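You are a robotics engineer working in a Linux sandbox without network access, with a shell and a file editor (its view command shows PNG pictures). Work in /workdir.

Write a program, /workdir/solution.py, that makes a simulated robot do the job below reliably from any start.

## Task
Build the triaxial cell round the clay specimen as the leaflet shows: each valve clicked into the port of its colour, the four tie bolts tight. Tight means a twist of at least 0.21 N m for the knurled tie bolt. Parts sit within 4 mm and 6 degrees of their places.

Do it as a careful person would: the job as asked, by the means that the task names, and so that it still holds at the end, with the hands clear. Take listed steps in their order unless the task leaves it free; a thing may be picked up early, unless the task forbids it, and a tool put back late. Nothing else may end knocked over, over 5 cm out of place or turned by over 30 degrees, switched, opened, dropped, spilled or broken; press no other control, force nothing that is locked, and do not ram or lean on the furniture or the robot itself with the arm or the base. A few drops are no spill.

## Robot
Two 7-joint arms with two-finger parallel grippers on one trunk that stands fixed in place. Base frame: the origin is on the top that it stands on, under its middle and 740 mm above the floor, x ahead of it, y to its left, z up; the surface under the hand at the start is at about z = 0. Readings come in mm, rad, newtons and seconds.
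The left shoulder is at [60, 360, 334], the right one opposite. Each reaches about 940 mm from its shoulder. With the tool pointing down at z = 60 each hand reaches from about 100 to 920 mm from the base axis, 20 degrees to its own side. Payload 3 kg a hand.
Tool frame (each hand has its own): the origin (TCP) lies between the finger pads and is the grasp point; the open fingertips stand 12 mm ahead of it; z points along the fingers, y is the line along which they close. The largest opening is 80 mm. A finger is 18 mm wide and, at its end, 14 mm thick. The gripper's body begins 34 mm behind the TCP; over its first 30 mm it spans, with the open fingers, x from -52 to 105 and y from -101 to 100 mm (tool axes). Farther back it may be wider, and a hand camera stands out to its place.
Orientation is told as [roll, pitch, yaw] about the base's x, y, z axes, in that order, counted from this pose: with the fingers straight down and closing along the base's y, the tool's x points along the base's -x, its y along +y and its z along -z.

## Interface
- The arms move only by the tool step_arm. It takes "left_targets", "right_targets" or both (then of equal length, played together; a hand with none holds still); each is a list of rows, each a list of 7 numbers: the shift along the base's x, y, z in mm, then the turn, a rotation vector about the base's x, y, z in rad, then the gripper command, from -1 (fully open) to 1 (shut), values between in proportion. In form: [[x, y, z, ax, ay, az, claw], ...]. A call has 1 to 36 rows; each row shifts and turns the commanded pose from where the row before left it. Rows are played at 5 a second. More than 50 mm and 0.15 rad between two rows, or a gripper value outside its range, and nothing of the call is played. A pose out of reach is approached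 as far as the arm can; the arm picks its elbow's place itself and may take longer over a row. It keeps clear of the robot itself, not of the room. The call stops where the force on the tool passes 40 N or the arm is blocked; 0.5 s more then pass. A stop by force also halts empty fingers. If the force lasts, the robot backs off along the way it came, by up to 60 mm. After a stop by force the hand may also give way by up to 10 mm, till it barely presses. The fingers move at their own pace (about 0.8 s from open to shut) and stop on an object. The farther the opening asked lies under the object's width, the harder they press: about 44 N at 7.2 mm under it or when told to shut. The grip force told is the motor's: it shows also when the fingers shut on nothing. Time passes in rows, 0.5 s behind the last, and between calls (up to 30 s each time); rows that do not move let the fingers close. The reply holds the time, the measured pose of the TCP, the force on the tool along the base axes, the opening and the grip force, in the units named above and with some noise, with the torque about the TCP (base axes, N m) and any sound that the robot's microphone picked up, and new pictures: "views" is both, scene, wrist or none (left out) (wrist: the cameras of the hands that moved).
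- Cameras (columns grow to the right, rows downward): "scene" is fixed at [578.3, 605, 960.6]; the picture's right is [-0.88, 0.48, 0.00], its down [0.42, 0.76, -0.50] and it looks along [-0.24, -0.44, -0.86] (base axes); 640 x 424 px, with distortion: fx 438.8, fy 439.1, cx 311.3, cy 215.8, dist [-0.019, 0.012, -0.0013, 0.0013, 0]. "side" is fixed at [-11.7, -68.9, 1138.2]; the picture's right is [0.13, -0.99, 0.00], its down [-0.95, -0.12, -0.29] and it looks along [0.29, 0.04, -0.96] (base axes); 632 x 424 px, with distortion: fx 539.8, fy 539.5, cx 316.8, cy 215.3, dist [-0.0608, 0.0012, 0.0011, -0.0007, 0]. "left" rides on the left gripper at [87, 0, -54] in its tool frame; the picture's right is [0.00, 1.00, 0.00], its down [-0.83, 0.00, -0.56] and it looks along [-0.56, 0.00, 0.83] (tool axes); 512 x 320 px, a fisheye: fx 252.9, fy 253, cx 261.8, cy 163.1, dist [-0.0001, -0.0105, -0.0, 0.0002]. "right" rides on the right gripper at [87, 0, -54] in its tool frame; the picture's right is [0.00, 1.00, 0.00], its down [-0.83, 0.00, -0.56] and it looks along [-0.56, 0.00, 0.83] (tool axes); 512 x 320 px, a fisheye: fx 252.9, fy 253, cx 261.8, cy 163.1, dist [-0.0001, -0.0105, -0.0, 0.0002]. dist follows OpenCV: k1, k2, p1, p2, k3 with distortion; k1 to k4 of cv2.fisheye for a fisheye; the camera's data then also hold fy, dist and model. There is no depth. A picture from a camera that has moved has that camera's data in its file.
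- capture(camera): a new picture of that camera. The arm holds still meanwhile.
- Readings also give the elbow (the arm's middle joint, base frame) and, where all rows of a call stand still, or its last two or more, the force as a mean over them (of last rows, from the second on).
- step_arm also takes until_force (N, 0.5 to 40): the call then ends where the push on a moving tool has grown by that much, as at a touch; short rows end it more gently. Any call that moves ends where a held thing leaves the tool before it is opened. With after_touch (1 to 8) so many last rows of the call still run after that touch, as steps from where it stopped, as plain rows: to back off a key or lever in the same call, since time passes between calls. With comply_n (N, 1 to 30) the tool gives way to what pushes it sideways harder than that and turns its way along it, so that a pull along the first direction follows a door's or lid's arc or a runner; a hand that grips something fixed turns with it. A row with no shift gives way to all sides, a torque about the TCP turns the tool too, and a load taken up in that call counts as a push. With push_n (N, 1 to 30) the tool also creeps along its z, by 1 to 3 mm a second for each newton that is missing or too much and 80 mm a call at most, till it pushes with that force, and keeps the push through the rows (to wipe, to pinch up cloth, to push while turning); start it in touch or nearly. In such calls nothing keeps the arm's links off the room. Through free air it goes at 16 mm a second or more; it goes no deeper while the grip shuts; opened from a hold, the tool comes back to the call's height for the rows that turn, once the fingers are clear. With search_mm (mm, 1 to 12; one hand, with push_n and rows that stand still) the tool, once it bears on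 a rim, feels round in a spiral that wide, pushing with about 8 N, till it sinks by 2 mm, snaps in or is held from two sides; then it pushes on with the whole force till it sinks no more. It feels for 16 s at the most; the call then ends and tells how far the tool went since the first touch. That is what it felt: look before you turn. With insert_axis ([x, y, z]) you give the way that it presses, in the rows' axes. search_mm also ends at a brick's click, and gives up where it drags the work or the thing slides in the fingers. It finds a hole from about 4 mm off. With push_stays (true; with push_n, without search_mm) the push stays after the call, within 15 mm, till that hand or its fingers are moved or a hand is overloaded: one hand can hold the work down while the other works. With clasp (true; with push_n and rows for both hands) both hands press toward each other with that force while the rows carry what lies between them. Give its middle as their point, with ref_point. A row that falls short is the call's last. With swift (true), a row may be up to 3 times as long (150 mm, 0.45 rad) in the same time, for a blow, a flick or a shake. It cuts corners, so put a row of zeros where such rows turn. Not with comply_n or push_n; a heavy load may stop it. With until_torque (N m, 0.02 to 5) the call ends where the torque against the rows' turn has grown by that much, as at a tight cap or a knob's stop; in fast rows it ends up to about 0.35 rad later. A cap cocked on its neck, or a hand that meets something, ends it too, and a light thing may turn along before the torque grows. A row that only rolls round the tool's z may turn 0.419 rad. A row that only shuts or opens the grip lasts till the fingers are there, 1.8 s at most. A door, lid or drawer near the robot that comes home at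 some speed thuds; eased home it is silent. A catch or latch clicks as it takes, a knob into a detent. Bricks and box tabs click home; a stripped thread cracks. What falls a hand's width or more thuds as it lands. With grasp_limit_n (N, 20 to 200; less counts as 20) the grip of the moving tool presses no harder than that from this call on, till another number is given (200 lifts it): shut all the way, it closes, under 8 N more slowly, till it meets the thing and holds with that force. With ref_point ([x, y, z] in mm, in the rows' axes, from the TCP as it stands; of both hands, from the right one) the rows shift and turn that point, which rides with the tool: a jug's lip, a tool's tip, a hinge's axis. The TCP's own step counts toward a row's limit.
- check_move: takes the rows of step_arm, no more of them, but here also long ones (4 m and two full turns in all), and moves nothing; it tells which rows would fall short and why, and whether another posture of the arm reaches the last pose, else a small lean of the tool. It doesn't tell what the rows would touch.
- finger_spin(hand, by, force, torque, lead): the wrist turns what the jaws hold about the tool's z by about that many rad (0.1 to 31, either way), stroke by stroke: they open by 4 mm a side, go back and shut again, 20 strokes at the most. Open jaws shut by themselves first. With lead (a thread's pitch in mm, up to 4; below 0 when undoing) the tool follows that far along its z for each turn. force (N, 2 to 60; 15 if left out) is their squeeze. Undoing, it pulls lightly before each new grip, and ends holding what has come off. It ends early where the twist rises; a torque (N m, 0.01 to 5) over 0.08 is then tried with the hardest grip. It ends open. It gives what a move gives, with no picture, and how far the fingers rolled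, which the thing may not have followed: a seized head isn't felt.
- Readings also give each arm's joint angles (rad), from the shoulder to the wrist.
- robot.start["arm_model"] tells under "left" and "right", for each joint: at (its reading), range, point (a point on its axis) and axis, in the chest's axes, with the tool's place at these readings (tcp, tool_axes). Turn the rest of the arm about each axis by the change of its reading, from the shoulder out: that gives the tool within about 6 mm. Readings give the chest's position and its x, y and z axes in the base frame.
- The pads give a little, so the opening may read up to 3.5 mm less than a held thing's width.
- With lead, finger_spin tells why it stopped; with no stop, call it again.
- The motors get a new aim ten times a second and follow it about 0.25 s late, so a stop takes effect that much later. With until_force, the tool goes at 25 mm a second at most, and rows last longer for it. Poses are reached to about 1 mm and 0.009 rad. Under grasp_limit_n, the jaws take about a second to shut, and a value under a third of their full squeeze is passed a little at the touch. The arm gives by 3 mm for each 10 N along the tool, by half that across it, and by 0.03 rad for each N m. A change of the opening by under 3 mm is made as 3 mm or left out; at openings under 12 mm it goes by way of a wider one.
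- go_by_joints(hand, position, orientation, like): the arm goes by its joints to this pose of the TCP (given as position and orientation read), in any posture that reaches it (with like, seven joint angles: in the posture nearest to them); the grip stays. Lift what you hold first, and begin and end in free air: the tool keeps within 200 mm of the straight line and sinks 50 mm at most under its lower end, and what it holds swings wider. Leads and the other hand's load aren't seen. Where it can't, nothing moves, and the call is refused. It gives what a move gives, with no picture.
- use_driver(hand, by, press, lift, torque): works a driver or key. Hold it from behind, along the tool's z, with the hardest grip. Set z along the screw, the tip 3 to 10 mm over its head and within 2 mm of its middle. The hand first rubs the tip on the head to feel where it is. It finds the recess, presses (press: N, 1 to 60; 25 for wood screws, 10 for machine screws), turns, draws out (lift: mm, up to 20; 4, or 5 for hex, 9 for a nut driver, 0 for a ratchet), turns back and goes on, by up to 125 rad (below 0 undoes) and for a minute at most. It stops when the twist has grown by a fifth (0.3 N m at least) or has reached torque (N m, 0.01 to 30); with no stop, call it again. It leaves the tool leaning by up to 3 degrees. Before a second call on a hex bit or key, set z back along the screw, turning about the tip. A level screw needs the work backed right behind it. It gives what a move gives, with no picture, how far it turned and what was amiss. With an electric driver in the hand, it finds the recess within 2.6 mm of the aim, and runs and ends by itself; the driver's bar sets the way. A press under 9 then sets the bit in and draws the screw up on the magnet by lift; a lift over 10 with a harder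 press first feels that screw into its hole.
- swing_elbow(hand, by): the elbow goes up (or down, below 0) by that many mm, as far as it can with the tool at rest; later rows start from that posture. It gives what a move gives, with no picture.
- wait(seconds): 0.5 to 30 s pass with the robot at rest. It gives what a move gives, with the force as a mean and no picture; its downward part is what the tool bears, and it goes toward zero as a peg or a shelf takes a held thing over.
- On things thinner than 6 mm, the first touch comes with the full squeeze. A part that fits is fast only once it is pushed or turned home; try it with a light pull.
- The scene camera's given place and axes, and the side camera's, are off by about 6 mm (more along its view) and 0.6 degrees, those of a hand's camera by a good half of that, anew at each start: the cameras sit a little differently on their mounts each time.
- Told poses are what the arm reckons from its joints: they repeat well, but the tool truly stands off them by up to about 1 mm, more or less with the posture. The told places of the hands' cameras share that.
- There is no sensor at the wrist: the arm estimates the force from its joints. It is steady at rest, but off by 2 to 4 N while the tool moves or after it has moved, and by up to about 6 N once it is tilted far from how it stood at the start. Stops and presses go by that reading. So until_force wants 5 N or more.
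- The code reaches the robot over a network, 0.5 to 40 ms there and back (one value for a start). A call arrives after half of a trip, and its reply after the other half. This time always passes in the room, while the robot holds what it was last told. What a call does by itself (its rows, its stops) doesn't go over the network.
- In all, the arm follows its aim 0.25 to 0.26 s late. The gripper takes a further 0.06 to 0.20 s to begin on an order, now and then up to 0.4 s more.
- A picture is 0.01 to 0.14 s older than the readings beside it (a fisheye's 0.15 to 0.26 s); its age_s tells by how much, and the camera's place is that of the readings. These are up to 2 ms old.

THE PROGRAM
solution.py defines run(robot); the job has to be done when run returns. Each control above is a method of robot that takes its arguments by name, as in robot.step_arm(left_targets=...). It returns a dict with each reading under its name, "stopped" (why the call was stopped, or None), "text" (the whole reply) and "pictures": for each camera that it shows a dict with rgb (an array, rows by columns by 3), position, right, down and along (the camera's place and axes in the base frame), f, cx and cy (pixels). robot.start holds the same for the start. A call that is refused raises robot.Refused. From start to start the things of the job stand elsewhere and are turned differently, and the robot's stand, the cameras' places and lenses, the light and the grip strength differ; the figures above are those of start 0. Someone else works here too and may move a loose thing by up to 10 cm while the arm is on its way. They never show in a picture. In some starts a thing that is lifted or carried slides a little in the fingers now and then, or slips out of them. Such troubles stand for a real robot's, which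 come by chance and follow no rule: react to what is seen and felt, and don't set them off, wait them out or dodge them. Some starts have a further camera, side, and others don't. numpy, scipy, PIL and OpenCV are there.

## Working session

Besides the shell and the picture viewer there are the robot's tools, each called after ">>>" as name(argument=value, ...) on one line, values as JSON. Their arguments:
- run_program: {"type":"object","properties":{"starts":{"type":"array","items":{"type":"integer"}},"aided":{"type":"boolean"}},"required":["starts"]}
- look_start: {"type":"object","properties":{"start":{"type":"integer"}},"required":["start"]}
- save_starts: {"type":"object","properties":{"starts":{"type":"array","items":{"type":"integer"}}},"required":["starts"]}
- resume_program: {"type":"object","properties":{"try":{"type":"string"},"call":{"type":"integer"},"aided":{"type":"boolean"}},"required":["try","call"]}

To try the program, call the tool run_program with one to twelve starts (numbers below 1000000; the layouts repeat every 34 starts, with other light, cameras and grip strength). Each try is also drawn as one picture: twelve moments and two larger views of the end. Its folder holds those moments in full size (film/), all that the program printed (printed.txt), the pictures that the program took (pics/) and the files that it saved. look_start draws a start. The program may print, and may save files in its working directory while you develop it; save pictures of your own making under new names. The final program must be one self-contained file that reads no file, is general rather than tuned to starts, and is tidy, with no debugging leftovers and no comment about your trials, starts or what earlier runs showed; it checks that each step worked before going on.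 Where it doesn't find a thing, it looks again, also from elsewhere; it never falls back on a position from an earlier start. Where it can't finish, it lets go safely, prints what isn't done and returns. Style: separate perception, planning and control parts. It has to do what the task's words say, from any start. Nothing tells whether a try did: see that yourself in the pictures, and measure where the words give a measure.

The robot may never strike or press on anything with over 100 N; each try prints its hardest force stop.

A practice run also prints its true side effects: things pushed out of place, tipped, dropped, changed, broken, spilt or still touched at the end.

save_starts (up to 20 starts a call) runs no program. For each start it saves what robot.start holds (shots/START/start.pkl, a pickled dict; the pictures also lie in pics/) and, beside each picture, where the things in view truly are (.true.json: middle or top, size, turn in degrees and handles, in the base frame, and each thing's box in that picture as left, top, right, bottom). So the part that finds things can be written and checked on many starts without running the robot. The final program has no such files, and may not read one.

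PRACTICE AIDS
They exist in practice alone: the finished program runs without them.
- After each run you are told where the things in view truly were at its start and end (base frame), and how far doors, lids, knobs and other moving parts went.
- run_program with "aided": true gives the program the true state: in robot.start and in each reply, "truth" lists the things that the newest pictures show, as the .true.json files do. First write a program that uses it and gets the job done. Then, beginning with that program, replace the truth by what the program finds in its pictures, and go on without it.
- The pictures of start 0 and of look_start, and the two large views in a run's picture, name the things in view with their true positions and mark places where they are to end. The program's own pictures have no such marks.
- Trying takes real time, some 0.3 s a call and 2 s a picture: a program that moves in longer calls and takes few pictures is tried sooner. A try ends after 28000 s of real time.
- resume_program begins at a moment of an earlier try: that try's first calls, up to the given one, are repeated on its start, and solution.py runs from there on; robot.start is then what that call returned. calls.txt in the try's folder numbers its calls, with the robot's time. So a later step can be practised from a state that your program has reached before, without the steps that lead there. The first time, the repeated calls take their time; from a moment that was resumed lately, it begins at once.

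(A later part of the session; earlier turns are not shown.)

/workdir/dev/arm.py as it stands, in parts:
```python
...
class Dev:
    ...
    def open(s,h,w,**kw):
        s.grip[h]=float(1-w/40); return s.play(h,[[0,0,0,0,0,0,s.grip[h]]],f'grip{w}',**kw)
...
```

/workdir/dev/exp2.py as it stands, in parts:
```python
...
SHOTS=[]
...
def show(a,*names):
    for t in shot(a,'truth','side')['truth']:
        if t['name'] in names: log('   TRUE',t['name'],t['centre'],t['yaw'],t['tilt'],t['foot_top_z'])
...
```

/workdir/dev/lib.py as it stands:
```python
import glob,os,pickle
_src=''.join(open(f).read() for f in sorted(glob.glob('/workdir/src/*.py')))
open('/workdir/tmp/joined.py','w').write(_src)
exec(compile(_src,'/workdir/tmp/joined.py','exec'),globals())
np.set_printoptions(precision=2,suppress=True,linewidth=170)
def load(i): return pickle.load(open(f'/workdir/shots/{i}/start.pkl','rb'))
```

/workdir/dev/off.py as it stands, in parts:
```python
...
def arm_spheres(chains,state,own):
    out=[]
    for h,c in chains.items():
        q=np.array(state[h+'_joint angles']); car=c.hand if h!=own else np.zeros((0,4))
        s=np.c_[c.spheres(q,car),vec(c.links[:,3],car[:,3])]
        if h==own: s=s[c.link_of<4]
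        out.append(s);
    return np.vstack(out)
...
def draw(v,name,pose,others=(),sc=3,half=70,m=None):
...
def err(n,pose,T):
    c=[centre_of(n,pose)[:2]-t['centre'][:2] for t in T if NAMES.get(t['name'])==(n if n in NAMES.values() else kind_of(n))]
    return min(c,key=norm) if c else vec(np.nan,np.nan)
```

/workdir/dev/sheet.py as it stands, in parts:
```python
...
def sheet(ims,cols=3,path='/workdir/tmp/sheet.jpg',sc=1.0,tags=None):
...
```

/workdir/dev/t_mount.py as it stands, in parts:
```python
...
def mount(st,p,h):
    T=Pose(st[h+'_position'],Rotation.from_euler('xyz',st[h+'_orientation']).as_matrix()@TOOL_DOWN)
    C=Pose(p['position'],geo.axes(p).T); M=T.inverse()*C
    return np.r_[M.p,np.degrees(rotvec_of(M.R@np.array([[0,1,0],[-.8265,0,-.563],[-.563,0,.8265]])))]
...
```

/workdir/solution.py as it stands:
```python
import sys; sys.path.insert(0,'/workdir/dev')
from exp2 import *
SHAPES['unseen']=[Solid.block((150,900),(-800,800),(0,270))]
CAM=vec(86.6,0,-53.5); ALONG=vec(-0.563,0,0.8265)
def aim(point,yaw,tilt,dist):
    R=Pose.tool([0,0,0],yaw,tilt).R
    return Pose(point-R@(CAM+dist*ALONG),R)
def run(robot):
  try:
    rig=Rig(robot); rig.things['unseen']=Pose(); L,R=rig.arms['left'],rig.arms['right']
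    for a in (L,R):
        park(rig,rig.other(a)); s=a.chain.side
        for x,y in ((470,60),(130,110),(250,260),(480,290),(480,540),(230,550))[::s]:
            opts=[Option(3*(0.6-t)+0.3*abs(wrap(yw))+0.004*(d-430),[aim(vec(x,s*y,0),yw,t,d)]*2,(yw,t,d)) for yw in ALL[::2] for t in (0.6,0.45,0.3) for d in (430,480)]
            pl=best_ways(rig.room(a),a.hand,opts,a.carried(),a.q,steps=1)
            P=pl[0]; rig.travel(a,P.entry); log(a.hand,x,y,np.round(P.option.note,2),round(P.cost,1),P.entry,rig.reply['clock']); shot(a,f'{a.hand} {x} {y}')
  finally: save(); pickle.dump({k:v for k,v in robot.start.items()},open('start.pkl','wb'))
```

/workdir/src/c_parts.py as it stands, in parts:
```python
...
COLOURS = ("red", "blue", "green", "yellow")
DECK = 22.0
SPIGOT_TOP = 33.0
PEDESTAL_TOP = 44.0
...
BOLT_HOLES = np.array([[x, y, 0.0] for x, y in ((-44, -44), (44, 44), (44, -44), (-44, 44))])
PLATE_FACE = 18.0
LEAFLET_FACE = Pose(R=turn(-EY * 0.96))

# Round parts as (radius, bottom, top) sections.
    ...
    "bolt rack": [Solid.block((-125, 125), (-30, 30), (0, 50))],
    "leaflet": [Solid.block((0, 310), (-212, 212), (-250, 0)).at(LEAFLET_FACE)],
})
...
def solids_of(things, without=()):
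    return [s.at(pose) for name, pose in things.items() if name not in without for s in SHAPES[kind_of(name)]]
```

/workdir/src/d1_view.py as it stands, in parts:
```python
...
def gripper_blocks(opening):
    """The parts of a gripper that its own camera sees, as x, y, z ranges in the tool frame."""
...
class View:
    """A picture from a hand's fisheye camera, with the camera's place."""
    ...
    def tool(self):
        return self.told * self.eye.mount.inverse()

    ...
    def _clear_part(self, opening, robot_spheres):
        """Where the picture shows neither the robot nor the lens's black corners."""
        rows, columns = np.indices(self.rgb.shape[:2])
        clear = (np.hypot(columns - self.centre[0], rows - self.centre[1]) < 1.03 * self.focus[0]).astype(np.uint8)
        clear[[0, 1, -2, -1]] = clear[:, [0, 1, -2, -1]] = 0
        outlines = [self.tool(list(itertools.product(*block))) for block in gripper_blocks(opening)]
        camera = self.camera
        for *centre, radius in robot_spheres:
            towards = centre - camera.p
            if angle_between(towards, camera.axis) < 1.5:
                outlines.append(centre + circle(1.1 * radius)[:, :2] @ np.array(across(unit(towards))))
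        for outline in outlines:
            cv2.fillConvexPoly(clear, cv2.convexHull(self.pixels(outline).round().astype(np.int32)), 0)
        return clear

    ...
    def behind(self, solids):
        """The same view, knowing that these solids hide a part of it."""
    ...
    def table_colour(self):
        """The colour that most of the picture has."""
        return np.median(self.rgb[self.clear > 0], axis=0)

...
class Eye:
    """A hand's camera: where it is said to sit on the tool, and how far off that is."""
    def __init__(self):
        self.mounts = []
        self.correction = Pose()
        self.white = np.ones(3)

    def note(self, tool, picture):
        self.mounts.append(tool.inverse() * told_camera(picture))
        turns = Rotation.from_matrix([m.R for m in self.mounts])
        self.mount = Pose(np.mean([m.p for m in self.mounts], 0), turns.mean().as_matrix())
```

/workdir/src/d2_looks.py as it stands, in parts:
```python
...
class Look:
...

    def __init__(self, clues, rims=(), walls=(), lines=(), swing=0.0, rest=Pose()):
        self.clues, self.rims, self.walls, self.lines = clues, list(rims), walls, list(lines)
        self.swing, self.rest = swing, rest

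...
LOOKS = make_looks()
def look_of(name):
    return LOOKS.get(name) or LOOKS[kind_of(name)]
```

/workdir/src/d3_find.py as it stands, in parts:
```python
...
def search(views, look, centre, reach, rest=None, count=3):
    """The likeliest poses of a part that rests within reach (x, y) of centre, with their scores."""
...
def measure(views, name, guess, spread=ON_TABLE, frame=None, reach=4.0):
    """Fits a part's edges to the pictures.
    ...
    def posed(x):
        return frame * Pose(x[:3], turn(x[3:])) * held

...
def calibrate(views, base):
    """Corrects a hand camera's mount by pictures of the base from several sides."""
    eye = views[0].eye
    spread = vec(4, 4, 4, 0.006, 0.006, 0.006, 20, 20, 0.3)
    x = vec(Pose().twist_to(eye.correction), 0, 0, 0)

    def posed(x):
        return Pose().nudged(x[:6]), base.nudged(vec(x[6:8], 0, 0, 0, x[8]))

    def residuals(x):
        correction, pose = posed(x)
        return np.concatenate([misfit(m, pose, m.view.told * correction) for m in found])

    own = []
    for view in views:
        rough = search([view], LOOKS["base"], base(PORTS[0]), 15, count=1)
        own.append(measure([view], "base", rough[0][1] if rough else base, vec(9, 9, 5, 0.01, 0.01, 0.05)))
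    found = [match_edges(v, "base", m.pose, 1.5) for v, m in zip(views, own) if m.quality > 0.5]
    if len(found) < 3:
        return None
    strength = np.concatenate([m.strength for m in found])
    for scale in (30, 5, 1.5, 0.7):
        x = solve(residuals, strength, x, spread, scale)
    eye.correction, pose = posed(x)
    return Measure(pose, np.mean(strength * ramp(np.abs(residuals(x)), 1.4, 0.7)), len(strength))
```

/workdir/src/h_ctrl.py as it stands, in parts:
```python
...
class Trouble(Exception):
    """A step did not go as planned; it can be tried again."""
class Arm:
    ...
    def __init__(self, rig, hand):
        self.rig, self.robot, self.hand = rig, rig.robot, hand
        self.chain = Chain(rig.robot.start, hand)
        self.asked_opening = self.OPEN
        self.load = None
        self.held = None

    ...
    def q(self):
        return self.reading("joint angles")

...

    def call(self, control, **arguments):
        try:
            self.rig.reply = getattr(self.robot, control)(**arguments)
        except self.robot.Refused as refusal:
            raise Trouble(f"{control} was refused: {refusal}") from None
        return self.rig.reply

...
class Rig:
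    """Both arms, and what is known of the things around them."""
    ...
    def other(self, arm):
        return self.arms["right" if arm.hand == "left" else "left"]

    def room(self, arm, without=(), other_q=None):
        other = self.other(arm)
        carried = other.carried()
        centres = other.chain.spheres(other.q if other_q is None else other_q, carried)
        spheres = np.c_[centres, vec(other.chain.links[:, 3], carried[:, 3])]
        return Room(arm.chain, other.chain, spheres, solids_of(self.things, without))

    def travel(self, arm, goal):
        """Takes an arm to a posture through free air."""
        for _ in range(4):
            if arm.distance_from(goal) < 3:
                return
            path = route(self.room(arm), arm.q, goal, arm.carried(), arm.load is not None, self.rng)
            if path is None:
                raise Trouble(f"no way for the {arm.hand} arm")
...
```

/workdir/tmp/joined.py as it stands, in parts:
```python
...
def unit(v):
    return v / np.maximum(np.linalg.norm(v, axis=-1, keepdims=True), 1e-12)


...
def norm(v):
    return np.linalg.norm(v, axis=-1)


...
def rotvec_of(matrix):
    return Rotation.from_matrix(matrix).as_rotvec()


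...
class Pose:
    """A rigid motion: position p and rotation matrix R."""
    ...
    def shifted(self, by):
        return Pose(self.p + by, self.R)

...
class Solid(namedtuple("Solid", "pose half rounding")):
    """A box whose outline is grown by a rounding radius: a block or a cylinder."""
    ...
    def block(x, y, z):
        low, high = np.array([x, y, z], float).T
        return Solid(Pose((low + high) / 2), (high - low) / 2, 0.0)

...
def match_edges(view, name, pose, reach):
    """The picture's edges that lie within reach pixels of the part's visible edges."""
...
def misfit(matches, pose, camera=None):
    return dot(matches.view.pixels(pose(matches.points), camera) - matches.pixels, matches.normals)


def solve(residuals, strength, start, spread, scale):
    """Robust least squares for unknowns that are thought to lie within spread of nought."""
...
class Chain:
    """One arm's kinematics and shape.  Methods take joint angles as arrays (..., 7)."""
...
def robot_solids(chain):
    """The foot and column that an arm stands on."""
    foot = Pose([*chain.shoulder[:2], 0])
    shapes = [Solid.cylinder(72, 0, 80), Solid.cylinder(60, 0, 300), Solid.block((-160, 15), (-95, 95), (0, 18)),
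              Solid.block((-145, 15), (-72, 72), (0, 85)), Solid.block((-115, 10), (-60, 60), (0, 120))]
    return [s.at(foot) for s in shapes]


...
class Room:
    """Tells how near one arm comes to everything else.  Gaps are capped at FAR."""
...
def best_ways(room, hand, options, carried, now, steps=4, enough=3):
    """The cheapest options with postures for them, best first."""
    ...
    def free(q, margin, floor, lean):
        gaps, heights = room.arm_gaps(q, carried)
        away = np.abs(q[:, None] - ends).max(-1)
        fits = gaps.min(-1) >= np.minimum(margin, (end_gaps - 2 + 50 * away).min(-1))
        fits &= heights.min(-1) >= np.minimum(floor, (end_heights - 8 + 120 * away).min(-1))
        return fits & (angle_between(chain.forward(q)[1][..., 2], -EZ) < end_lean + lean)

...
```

View /workdir/tmp/sheet.jpg

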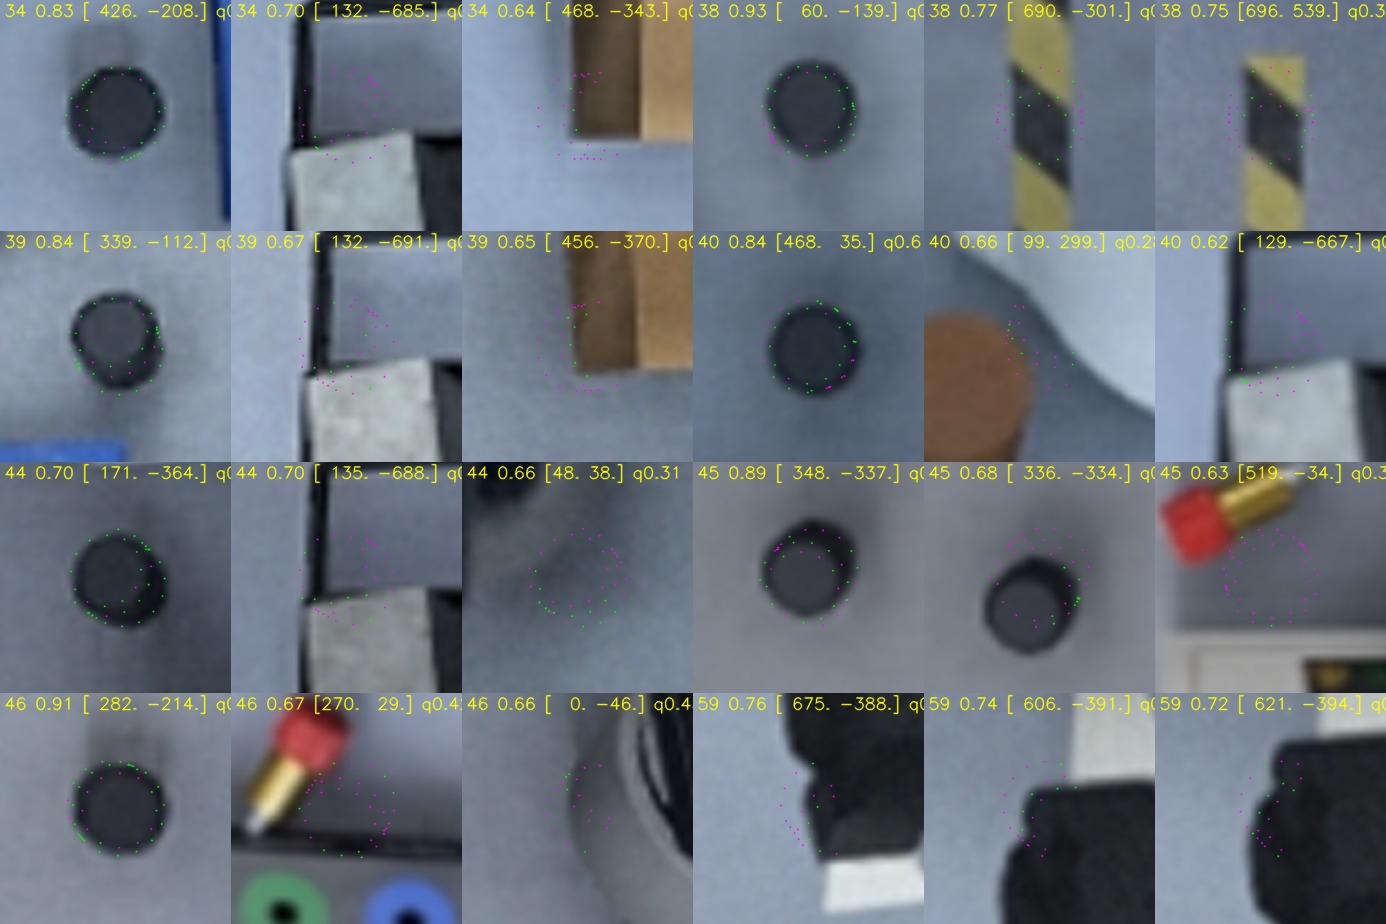

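```bash
cd /workdir && cat > dev/edit.py <<'E'
def sub(f,a,b,n=1):
    f='/workdir/'+f; s=open(f).read(); assert s.count(a)>=1,(f,a); assert n==0 or s.count(a)==n,(f,a,s.count(a)); open(f,'w').write(s.replace(a,b))
E
python3 - <<'E'
import sys; sys.path.insert(0,'/workdir/dev')
from edit import sub
sub('src/d1_view.py','''        outlines = [self.tool(list(itertools.product(*block))) for block in gripper_blocks(opening)]
''','''        blocks = np.sort(gripper_blocks(opening)) + vec(-1, 1) * (0 if self.eye.calibrated else 5)
        outlines = [self.tool(list(itertools.product(*block))) for block in blocks]
''')
sub('src/d1_view.py','        self.correction = Pose()\n','        self.correction, self.calibrated = Pose(), False\n')
sub('src/d3_find.py','''    eye.correction, pose = posed(x)
''','''    (eye.correction, pose), eye.calibrated = posed(x), True
''')
sub('src/h_ctrl.py','''        self.asked_opening = self.OPEN
''','''        self.eye = Eye()
        self.asked_opening = self.OPEN
''')
sub('src/h_ctrl.py','''    def call(self, control''','''    def spheres(self, q=None, load=True):
        """Spheres round the whole arm, as it stands or in posture q."""
        carried = self.carried(load=load)
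        centres = self.chain.spheres(self.q if q is None else q, carried)
        return np.c_[centres, vec(self.chain.links[:, 3], carried[:, 3])]

    def call(self, control''')
sub('src/h_ctrl.py','''        other = self.other(arm)
        carried = other.carried()
        centres = other.chain.spheres(other.q if other_q is None else other_q, carried)
        spheres = np.c_[centres, vec(other.chain.links[:, 3], carried[:, 3])]
        return Room(arm.chain, other.chain, spheres, solids_of(self.things, without))
''','''        other = self.other(arm)
        spheres = other.spheres(other_q, other.load not in without)
        return Room(arm.chain, other.chain, spheres, solids_of(self.things, without))

    def look(self, arm):
        """A picture from an arm's camera, taken at rest."""
        arm.rest()
        picture = self.robot.capture(camera=arm.hand)["pictures"][arm.hand]
        arm.eye.note(arm.pose, picture)
        links = arm.spheres()[np.flatnonzero(arm.chain.link_of < 4)]
        view = View(picture, arm.eye, arm.opening, np.vstack([links, self.other(arm).spheres(load=False)]))
        return view.behind(MAST + [s for a in self.arms.values() for s in robot_solids(a.chain)])
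''')
sub('src/c_parts.py','''    "leaflet": [''','''    "unseen": [Solid.block((150, 900), (-800, 800), (0, 270))],
    "leaflet": [''')
sub('src/c_parts.py','PLATE_FACE = 18.0\n','PLATE_FACE = 18.0\nRACK_HOLES = np.array([[x, 0.0, 0.0] for x in (-100, -50, 0, 50, 100)])\n')
sub('src/c_parts.py','DECK = 22.0\n','VALVES = [f"valve {colour}" for colour in COLOURS]\nBOLTS = [f"bolt {number}" for number in (1, 2, 3, 4)]\nDECK = 22.0\n')
E
cat > src/d4_stock.py <<'E'
# Larger things come first, so that what they cover is not taken for a smaller one.
STOCK = ["leaflet", "base", "plate", "tray", "bolt rack", "valve stand", "ring", "stone 1", "stone 2", "specimen",
         *BOLTS, *VALVES, "chamber", "anvil", "cap"]
TABLE_MIDDLE, TABLE_REACH = vec(330, 0, 0), (390, 700)


def find(views, name, things, centre, reach, rests=None):
    """Searches the pictures for a part within reach of centre; returns its pose or None."""
    look = look_of(name)
    twins = [pose.p for other, pose in things.items() if other != name and look_of(other) is look]
    best, most = None, look.least
    for rest in rests or [look.rest]:
        for score, pose in search(views, look, centre, reach, rest, count=4):
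            if score + 1 > 2 * most and all(norm(pose.p - p) > 15 for p in twins):
                fit = measure(views, name, pose)
                if score + fit.quality > 2 * most:
                    best, most = fit.pose, (score + fit.quality) / 2
    return best


def take_stock(views):
    """The poses of all things that the pictures of the table show."""
    things = {}
    for name in STOCK:
        pose = find(views, name, things, TABLE_MIDDLE, TABLE_REACH)
        if pose:
            things[name] = pose
            views = [view.behind(solids_of({name: pose})) for view in views]
    bolts = [things[name].p for name in BOLTS if name in things]
    if "bolt rack" in things and bolts:
        holes = things["bolt rack"](RACK_HOLES)
        things["piston"] = LOOKS["piston"].rest.shifted(holes[cdist(holes, bolts).min(1).argmax()])
    return things


E
python3 - <<'E'
import sys; sys.path.insert(0,'/workdir/dev')
from edit import sub
sub('src/d2_looks.py','swing=0.0, rest=Pose()):','swing=0.0, rest=Pose(), least=0.4):')
sub('src/d2_looks.py','self.swing, self.rest = swing, rest','self.swing, self.rest, self.least = swing, rest, least')
E
cat > src/g_moves.py <<'E'
# ============================================================================
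# Planning: where a hand may go to look, to grasp and to put down
# ============================================================================

YAWS = np.radians(np.arange(-180, 180, 15))
SURVEY_POINTS = [(470, 60), (130, 110), (250, 260), (480, 290), (480, 540), (230, 550)]


def standing(cost, pose):
    return Option(cost, [pose, pose], None)


def parking_options(side):
    return [standing(abs(yaw - 1), Pose.tool(vec(260, side * 740, 430), side * yaw)) for yaw in (1.0, 0.7, 1.3)]


def viewing_options(eye, point, distance, yaw=0.0, insist=0.3):
    """Tool poses that aim the hand's camera at a point, best of all from straight above."""
    options = []
    for turned, tilt, farther in itertools.product(YAWS[::2], (0.6, 0.45, 0.3), (0, 50, 120)):
        sight = Pose.tool(point, yaw + turned, tilt).R @ eye.mount([0, 0, distance + farther])
        cost = 3 * (0.6 - tilt) + insist * abs(turned) + farther / 200
        options.append(standing(cost, Pose.tool(point - sight, yaw + turned, tilt)))
    return options


def hovering_options(point, height, yaw):
    """Upright tool poses straight above a point, near that height and yaw."""
    return [standing(4 * abs(turned) + higher / 30, Pose.tool(vec(point[:2], height + higher), yaw + turned))
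            for turned in (0, 0.3, -0.3, 0.6, -0.6) for higher in (0, 30, 60, 100, 150)]


E
cat > src/j_job.py <<'E'
# ============================================================================
# The job
# ============================================================================

class Workshop:
    """The robot's moves and looks, on which the steps of the job are built."""

    def __init__(self, robot):
        self.rig = Rig(robot)
        self.things, self.arms = self.rig.things, list(self.rig.arms.values())
        self.parked = {}

    def plan(self, arm, options, without=(), opening=None, load=True, other_q=None):
        """The best of the options for that arm, or None."""
        room = self.rig.room(arm, without, other_q)
        steps = 1 if all(o.way[0] is o.way[-1] for o in options) else 4
        plans = best_ways(room, arm.hand, options, arm.carried(opening, load), arm.q, steps)
        return plans[0] if plans else None

    def go(self, arm, options, **how):
        """Takes the arm to the entry of the best option, and returns that option."""
        plan = self.plan(arm, options, **how)
        if plan is None:
            raise Trouble(f"the {arm.hand} hand has no room")
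        self.rig.travel(arm, plan.entry)
        return plan.option

    def park(self, arm):
        if arm.hand not in self.parked:
            self.go(arm, parking_options(arm.chain.side))
            self.parked[arm.hand] = arm.q
        self.rig.travel(arm, self.parked[arm.hand])

    def survey(self):
        """Pictures of the whole table, taken from above everything on it."""
        views = []
        self.things["unseen"] = Pose()
        for arm in self.arms:
            self.park(self.rig.other(arm))
            own = []
            for x, y in SURVEY_POINTS[::arm.chain.side]:
                self.go(arm, viewing_options(arm.eye, vec(x, arm.chain.side * y, 0), 430))
                own.append(self.rig.look(arm))
            arm.eye.white = np.median([view.table_colour() for view in own], axis=0)
            views += own
        del self.things["unseen"]
        return views

    def calibrate(self, arm):
        """Turns the hand round above the base, at two heights, to learn how its camera sits."""
        self.park(self.rig.other(arm))
        base, views = self.things["base"], []
        for height, yaws in ((260, (-3, -1, 1, 3)), (130, (3.4, 1.2, -1.2, -3.4))):
            for yaw in yaws:
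                plan = self.plan(arm, hovering_options(base([0, -25, 0]), height, yaw * np.pi / 4))
                if plan:
                    self.rig.travel(arm, plan.entry)
                    views.append(self.rig.look(arm).behind(solids_of(self.things, ["base"])))
        fit = calibrate(views, base)
        if fit is None:
            raise Trouble(f"the {arm.hand} camera does not show the base")
        self.things["base"] = fit.pose
        return fit

    def get_bearings(self):
        views = self.survey()
        self.things.update(take_stock(views))
        for arm in self.arms[::-1]:
            self.calibrate(arm)
        self.things.update(take_stock(views))


def run(robot):
    Workshop(robot).get_bearings()
E
python3 - <<'E'
import sys; sys.path.insert(0,'/workdir/dev')
from edit import sub
sub('src/h_ctrl.py','''        self.eye = Eye()
''','''        self.eye = Eye()
        self.eye.note(self.pose, rig.robot.start["pictures"][hand])
''')
E
cat > dev/hooks.py <<'E'
# ---- development hooks (not part of the final file) ----
import pickle,time,re,traceback,sys
np.set_printoptions(precision=2,suppress=True,linewidth=170)
LOG=open('log.txt','w'); SHOTS=[]; G={}
def log(*a):
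    print(f"[{G['rig'].reply.get('clock',0):6.1f}]" if 'rig' in G else '',*a,file=LOG,flush=True)
def print_(*a): log('>>',*a)
_look=Rig.look
def _look2(s,arm):
    cap=s.robot.capture; box={}
    class P:
        def __getattr__(_,k): return getattr(real,k)
        def capture(_,**k): box['r']=cap(**k); return box['r']
    real=s.robot; s.robot=P()
    try: v=_look(s,arm)
    finally: s.robot=real
    r=box['r']; v.truth=r.get('truth'); v.index=len(SHOTS)
    SHOTS.append(dict(cam=arm.hand,tag=sys._getframe(1).f_code.co_name,pic=r['pictures'][arm.hand],truth=r.get('truth'),state={k:x for k,x in s.reply.items() if k not in('pictures','text','arm_model','truth')},
       things={n:(p.p,p.R) for n,p in s.things.items()},loads={h:(a.load,a.held.p,a.held.R) for h,a in s.arms.items() if a.load},corr=(arm.eye.correction.p,arm.eye.correction.R),white=arm.eye.white,calibrated=arm.eye.calibrated))
    return v
Rig.look=_look2
_rinit=Rig.__init__
def _rinit2(s,robot): _rinit(s,robot); G['rig']=s
Rig.__init__=_rinit2
def dump(robot):
    pickle.dump(SHOTS,open('shots.pkl','wb')); pickle.dump({k:v for k,v in robot.start.items() if k!='pictures'},open('start.pkl','wb'))
    rig=G['rig']; pickle.dump(dict(things={n:(p.p,p.R) for n,p in rig.things.items()},eyes={h:(a.eye.correction.p,a.eye.correction.R,a.eye.white) for h,a in rig.arms.items()}),open('end.pkl','wb'))
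_run=run
def run(robot):
    t=time.time()
    try: _run(robot)
    except Exception: log(traceback.format_exc())
    finally: log('real',round(time.time()-t),'cpu',round(time.process_time())); dump(robot)
E
cat > build.sh <<'E'
#!/bin/bash
# usage: build.sh [extra files...]  (no arguments: the final file)
cd /workdir; cat src/*.py "$@" > solution.py; python3 -m py_compile solution.py && wc -l solution.py
E
chmod +x build.sh; cat > tmp/x.py <<'E'
_cal=Workshop.calibrate
def _c(s,arm):
    f=_cal(s,arm); log('calib',arm.hand,f.quality,f.seen,f.pose.p,np.degrees(f.pose.yaw),arm.eye.correction.p,np.degrees(rotvec_of(arm.eye.correction.R))); return f
Workshop.calibrate=_c
E
./build.sh dev/hooks.py tmp/x.py
```

```text
1409 solution.py
```

>>> run_program(starts=[46], aided=true)

```text
start 46: the program ran to its end; ended at 162 s after 97 calls; force stops 0; side effects: none; picture: runs/017_start46/film.png
truly, at the start (base frame, mm): cell base middle [369.0, 27.0, 22.0], turned -91.0 degrees; porous stone middle [233.0, 267.0, 20.0], turned -79.0 degrees; porous stone middle [246.0, 198.0, 20.0], turned -79.0 degrees; clay specimen middle [341.0, 146.0, 38.0], turned -85.0 degrees; specimen top cap middle [431.0, 350.0, 11.0], turned -98.0 degrees; seal ring middle [215.0, 360.0, 20.0], turned -79.0 degrees; clear chamber middle [473.0, 244.0, 70.0], turned -93.0 degrees; top plate middle [430.0, -195.0, 23.0], turned -120.0 degrees; loading piston middle [308.0, -412.0, 64.0], turned -75.0 degrees; piston anvil middle [280.0, -210.0, 11.0], turned -136.0 degrees; red valve middle [259.0, 9.0, 9.0], turned 40.0 degrees; blue valve middle [177.0, -386.0, 9.0], turned -2.0 degrees; green valve middle [169.0, 1.0, 9.0], turned -157.0 degrees; yellow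 valve middle [196.0, -75.0, 9.0], turned 165.0 degrees; knurled tie bolt middle [357.0, -399.0, 102.0], turned -75.0 degrees; knurled tie bolt middle [405.0, -386.0, 102.0], turned -75.0 degrees
truly, at the end (base frame, mm): cell base middle [369.0, 27.0, 22.0], turned -91.0 degrees; porous stone middle [233.0, 267.0, 20.0], turned -79.0 degrees; porous stone middle [246.0, 198.0, 20.0], turned -79.0 degrees; clay specimen middle [341.0, 146.0, 38.0], turned -85.0 degrees; specimen top cap middle [431.0, 350.0, 11.0], turned -98.0 degrees; seal ring middle [215.0, 360.0, 20.0], turned -79.0 degrees; clear chamber middle [473.0, 244.0, 70.0], turned -93.0 degrees; top plate middle [430.0, -195.0, 23.0], turned -120.0 degrees; loading piston middle [308.0, -412.0, 64.0], turned -75.0 degrees; piston anvil middle [280.0, -210.0, 11.0], turned -136.0 degrees; red valve middle [259.0, 9.0, 9.0], turned 40.0 degrees; blue valve middle [177.0, -386.0, 9.0], turned -2.0 degrees; green valve middle [169.0, 1.0, 9.0], turned -157.0 degrees; yellow valve middle [196.0, -75.0, 9.0], turned 165.0 degrees; knurled tie bolt middle [357.0, -399.0, 102.0], turned -75.0 degrees; knurled tie bolt middle [405.0, -386.0, 102.0], turned -75.0 degrees
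```

```bash
cd /workdir/dev && cat ../runs/017_start46/log.txt; cat > off2.py <<'E'
from off import *
def P(t): return Pose(*t)
class Run:
    def __init__(s,pat):
        s.d=d=sorted(glob.glob('/workdir/runs/'+pat))[-1]
        s.S=pickle.load(open(d+'/shots.pkl','rb')); s.st=pickle.load(open(d+'/start.pkl','rb')); e=pickle.load(open(d+'/end.pkl','rb'))
        s.things={n:P(t) for n,t in e['things'].items()}
        s.chains={h:Chain(s.st,h) for h in('left','right')}; s.eyes={h:Eye() for h in s.chains}
        for x in s.S: s.eyes[x['cam']].note(s.tool(x),x['pic'])
        for h,y in s.eyes.items(): y.correction=P(e['eyes'][h][:2]); y.white=e['eyes'][h][2]; y.calibrated=True
        s.fixed=MAST+robot_solids(s.chains['left'])+robot_solids(s.chains['right'])
    def tool(s,x,h=None):
        z=x['state']; h=h or x['cam']; return Pose(z[h+'_position'],Rotation.from_euler('xyz',z[h+'_orientation']).as_matrix()@TOOL_DOWN)
    def view(s,i):
        x=s.S[i]; h=x['cam']; z=x['state']; v=View(x['pic'],s.eyes[h],z[h+'_width'],arm_spheres(s.chains,z,h)).behind(s.fixed)
        v.truth=x['truth']; v.things={n:P(t) for n,t in x['things'].items()}; v.loads={h:(l[0],Pose(l[1],l[2])) for h,l in x['loads'].items()}; v.hand=h; v.i=i; return v
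    def truth(s,idx):
        T={}
        for i in idx:
            for t in s.S[i]['truth'] or []: T[(t['name'],tuple(t['centre']))]=t
        return list(T.values())
E
cat > t_cal.py <<'E'
from off2 import *
import sys
r=Run(sys.argv[1]); T=r.truth(range(28))
print(' '.join(f'{n}:{err(n,p,T)}' for n,p in r.things.items() if err(n,p,T)[0]==err(n,p,T)[0]), [n for n in STOCK if n not in r.things])
ims=[];tags=[]
for i in range(12,28):
    v=r.view(i); o=solids_of(r.things,['base']); m=measure([v.behind(o)],'base',r.things['base'])
    print(i,v.hand,v.tool.p,err('base',m.pose,T),np.degrees(m.pose.yaw).round(2),round(m.quality,2),m.seen)
    if i%4==0 or i==13 or i==17: ims.append(draw(v,'base',m.pose,o)); tags.append(i)
print([t for t in T if t['name']=='cell base'])
sheet(ims,3,tags=tags,sc=1.1)
E
python3 t_cal.py 017*
```

```text
[ 109.4] calib right 0.7287711991276692 3077 [393.72  25.93   0.  ] -91.41096337221774 [ 0.21 -2.46  3.11] [-0.27  0.31  0.18]
[ 161.7] calib left 0.7022601029525626 2990 [393.35  26.38   0.  ] -91.11583588607395 [-3.13  1.18  5.34] [-0.05 -0.03 -0.04]
[ 161.7] real 137 cpu 56
base:[ 0.31 -0.49] plate:[ 0.89 -0.59] ring:[0.3  0.26] stone 1:[0.33 0.2 ] stone 2:[0.24 0.01] specimen:[ 0.42 -0.32] bolt 1:[-0.15  1.22] bolt 2:[0.16 1.27] bolt 3:[96.66 23.71] bolt 4:[48.05 12.08] valve red:[1.64 0.6 ] valve blue:[0.85 1.27] valve green:[ 0.2  -0.69] valve yellow:[ 1.21 -0.01] chamber:[0.68 0.47] anvil:[1.72 0.03] cap:[0.27 0.06] piston:[1.27 0.17] []
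12 right [369.17  24.9  259.68] [ 0.02 -0.1 ] -91.48 0.77 336
13 right [368.51  24.4  259.73] [ 0.11 -0.14] -91.46 0.75 320
14 right [368.73  24.57 260.11] [ 0.17 -0.56] -91.37 0.79 325
15 right [368.91  25.23 259.84] [-0.22 -0.24] -91.42 0.83 338
16 right [368.96  25.3  130.34] [-0.39 -0.53] -91.42 0.73 445
17 right [368.13  24.5  129.62] [-0.41 -0.75] -91.4 0.72 459
18 right [368.76  24.58 129.94] [ 0.05 -0.15] -91.7 0.64 409
19 right [369.05  24.91 130.12] [-0.73 -0.43] -91.44 0.72 443
20 left [367.76  27.42 260.29] [-0.75 -0.04] -91.08 0.74 331
21 left [368.1   26.89 260.32] [-0.25  0.21] -91.12 0.71 316
22 left [368.87  26.85 260.09] [-0.42 -0.53] -91.03 0.76 317
23 left [368.78  27.2  260.17] [-0.7  -0.26] -91.08 0.79 335
24 left [368.14  26.99 130.1 ] [-0.94 -0.21] -91.11 0.7 441
25 left [368.51  26.59 129.94] [-0.64 -0.47] -91.17 0.7 408
26 left [368.54  26.41 130.  ] [-0.38  0.11] -91.23 0.64 403
27 left [368.65  27.11 130.15] [-0.88  0.06] -91.12 0.68 441
[{'name': 'cell base', 'centre': [369.0, 27.0, 22.0], 'size': [150.0, 176.0, 44.0], 'yaw': -91.0, 'tilt': 0, 'foot_top_z': [0.0, 44.0]}]
```

View /workdir/tmp/sheet.jpg

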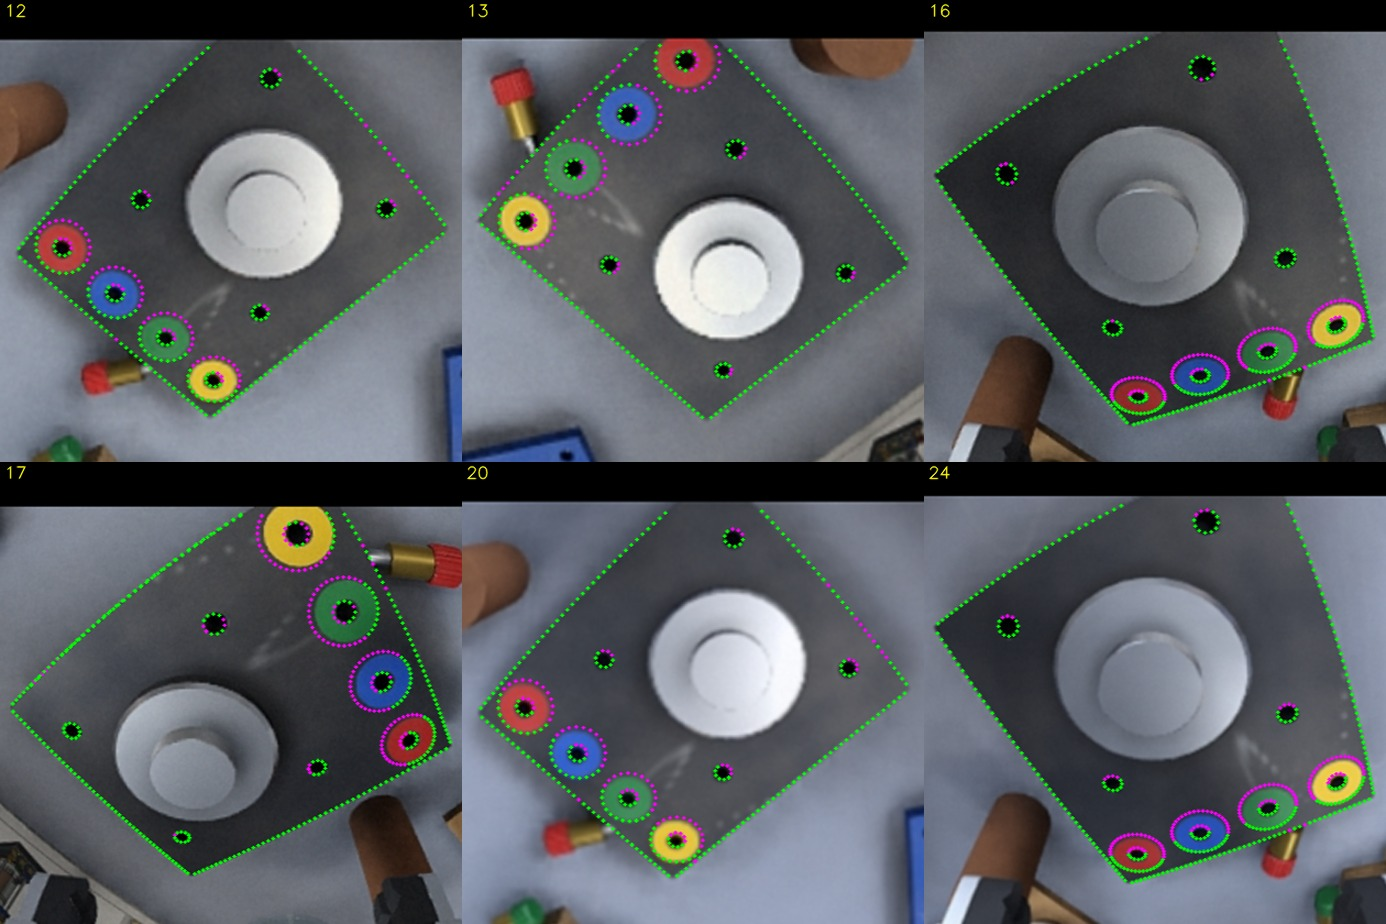

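```bash
cd /workdir/dev && cat > fitrim.py <<'E'
from off2 import *
def fit_rims(pairs,name,rims=None,lines=None,walls=None,centred=False):
    """pairs: (view, pose). Fits each rim (dr,dz,[dx,dy]), each line (2 offsets) and wall radius."""
    look=look_of(name); keep=(look.rims,look.lines,look.walls); out=[]
    def run(build,x,free):
        for win in (4,3,2,1.5):
            look.rims,look.lines,look.walls=build(x); A=[];b=[];w=[]
            for v,p in pairs:
                m=match_edges(v,name,p,win)
                if not len(m.points): continue
                r=misfit(m,p); J=[]
                for d in free(m.points,x): J.append((misfit(m._replace(points=m.points+0.01*d),p)-r)/0.01)
                A.append(np.array(J).T); b.append(r); w.append(m.strength/(1+(r/win*2)**2)**2)
            if not A: return x,0,0,0
            A,b,w=np.vstack(A),np.concatenate(b),np.concatenate(w)
            dx=-np.linalg.solve(A.T@(A*w[:,None])+0.3*np.eye(len(x)),A.T@(w*b)); x=x+dx
        res=b+A@dx
        return x,len(b),np.mean(w),np.sqrt(np.average(res**2,weights=w+1e-9))
    for r,c in (keep[0] if rims is None else rims):
        c=vec(c) if np.ndim(c) else c*EZ
        k=2 if centred else 4
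        def cen(x): return c+vec(x[2:] if k==4 else (0,0),x[1])
        x,n,q,e=run(lambda x:([(r+x[0],cen(x))],[],[]),np.zeros(k),lambda P,x:[unit(P-cen(x)),EZ,EX,EY][:k])
        print(f'  rim r{r}->{r+x[0]:.2f} at {c}->{cen(x)} n{n} w{q:.2f} rms{e:.2f}')
    for a,b in (keep[1] if lines is None else lines):
        u=np.cross(unit(vec(b)-a),EZ); 
        x,n,q,e=run(lambda x:([],[(a+x[0]*u+x[1]*EZ,b+x[0]*u+x[1]*EZ)],[]),np.zeros(2),lambda P,x:[u,EZ])
        print(f'  line mid {(vec(a)+b)/2} shift {x[0]*u+x[1]*EZ} n{n} w{q:.2f} rms{e:.2f}')
    for r,a,b in (keep[2] if walls is None else walls):
        x,n,q,e=run(lambda x:([],[],[(r+x[0],a,b)]),np.zeros(1),lambda P,x:[unit(P*vec(1,1,0))])
        print(f'  wall r{r}->{r+x[0]:.2f} {a}..{b} n{n} w{q:.2f} rms{e:.2f}')
    look.rims,look.lines,look.walls=keep
if __name__=='__main__':
    r=Run('017*'); o=solids_of(r.things,['base']); pairs=[]
    for h,idx in (('right',range(12,20)),('left',range(20,28))):
        V=[r.view(i).behind(o) for i in idx]; f=calibrate(V,r.things['base']); print(h,f.quality,f.pose.p,r.eyes[h].correction.p,np.degrees(rotvec_of(r.eyes[h].correction.R)))
        pairs+=[(v,measure([v],'base',f.pose).pose) for v in V]
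    fit_rims(pairs,'base')
    fit_rims(pairs,'base',[(19,44),(37,33),(39,31)],[],[])
E
python3 fitrim.py
```

```text
right 0.7190961617039597 [393.73  26.     0.  ] [-0.06 -2.14  3.26] [-0.21  0.36  0.2 ]
left 0.701612426109238 [393.35  26.38   0.  ] [-3.13  1.18  5.34] [-0.05 -0.03 -0.04]
  rim r15->13.79 at [-57. -92.  22.]->[-57.12 -92.99  22.57] n426 w0.78 rms0.25
  rim r15->13.74 at [-19. -92.  22.]->[-19.01 -92.96  22.65] n468 w0.79 rms0.25
  rim r15->13.56 at [ 19. -92.  22.]->[ 19.   -92.91  22.68] n458 w0.85 rms0.21
  rim r15->13.69 at [ 57. -92.  22.]->[ 57.07 -92.9   22.67] n430 w0.86 rms0.20
  rim r4.4->4.07 at [-44. -44.  22.]->[-43.97 -44.84  22.19] n164 w0.71 rms0.30
  rim r4.4->4.12 at [44. 44. 22.]->[43.93 43.4  22.23] n164 w0.72 rms0.29
  rim r4.4->4.09 at [ 44. -44.  22.]->[ 44.01 -44.75  22.1 ] n164 w0.73 rms0.29
  rim r4.4->4.15 at [-44.  44.  22.]->[-44.11  43.32  22.09] n164 w0.74 rms0.29
  rim r4.8->4.01 at [-57. -92.  22.]->[-56.9  -92.79  22.51] n159 w0.73 rms0.28
  rim r4.8->4.25 at [-19. -92.  22.]->[-18.97 -92.89  22.39] n164 w0.76 rms0.26
  rim r4.8->4.17 at [ 19. -92.  22.]->[ 19.08 -92.88  22.28] n164 w0.76 rms0.27
  rim r4.8->4.30 at [ 57. -92.  22.]->[ 57.07 -92.77  22.58] n168 w0.71 rms0.29
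  line mid [   0. -113.    0.] shift [0. 0. 0.] n0 w0.00 rms0.00
  line mid [ 75. -25.   0.] shift [0.47 0.   1.01] n119 w0.59 rms0.35
  line mid [ 0. 63.  0.] shift [0. 0. 0.] n0 w0.00 rms0.00
  line mid [-75. -25.   0.] shift [0. 0. 0.] n0 w0.00 rms0.00
  line mid [   0. -113.   22.] shift [ 0.   -0.21 -0.59] n650 w0.74 rms0.24
  line mid [ 75. -25.  22.] shift [-0.01  0.    0.12] n706 w0.87 rms0.19
  line mid [ 0. 63. 22.] shift [ 0.   -0.05  0.25] n618 w0.82 rms0.18
  line mid [-75. -25.  22.] shift [-0.05  0.   -0.01] n699 w0.84 rms0.21
  rim r19->18.67 at [ 0.  0. 44.]->[-0.25 -0.67 43.8 ] n641 w0.50 rms0.39
  rim r37->37.00 at [ 0.  0. 33.]->[-0.13 -0.78 33.53] n1272 w0.68 rms0.28
  rim r39->37.93 at [ 0.  0. 31.]->[-0.41 -1.27 29.31] n234 w0.58 rms0.34
```

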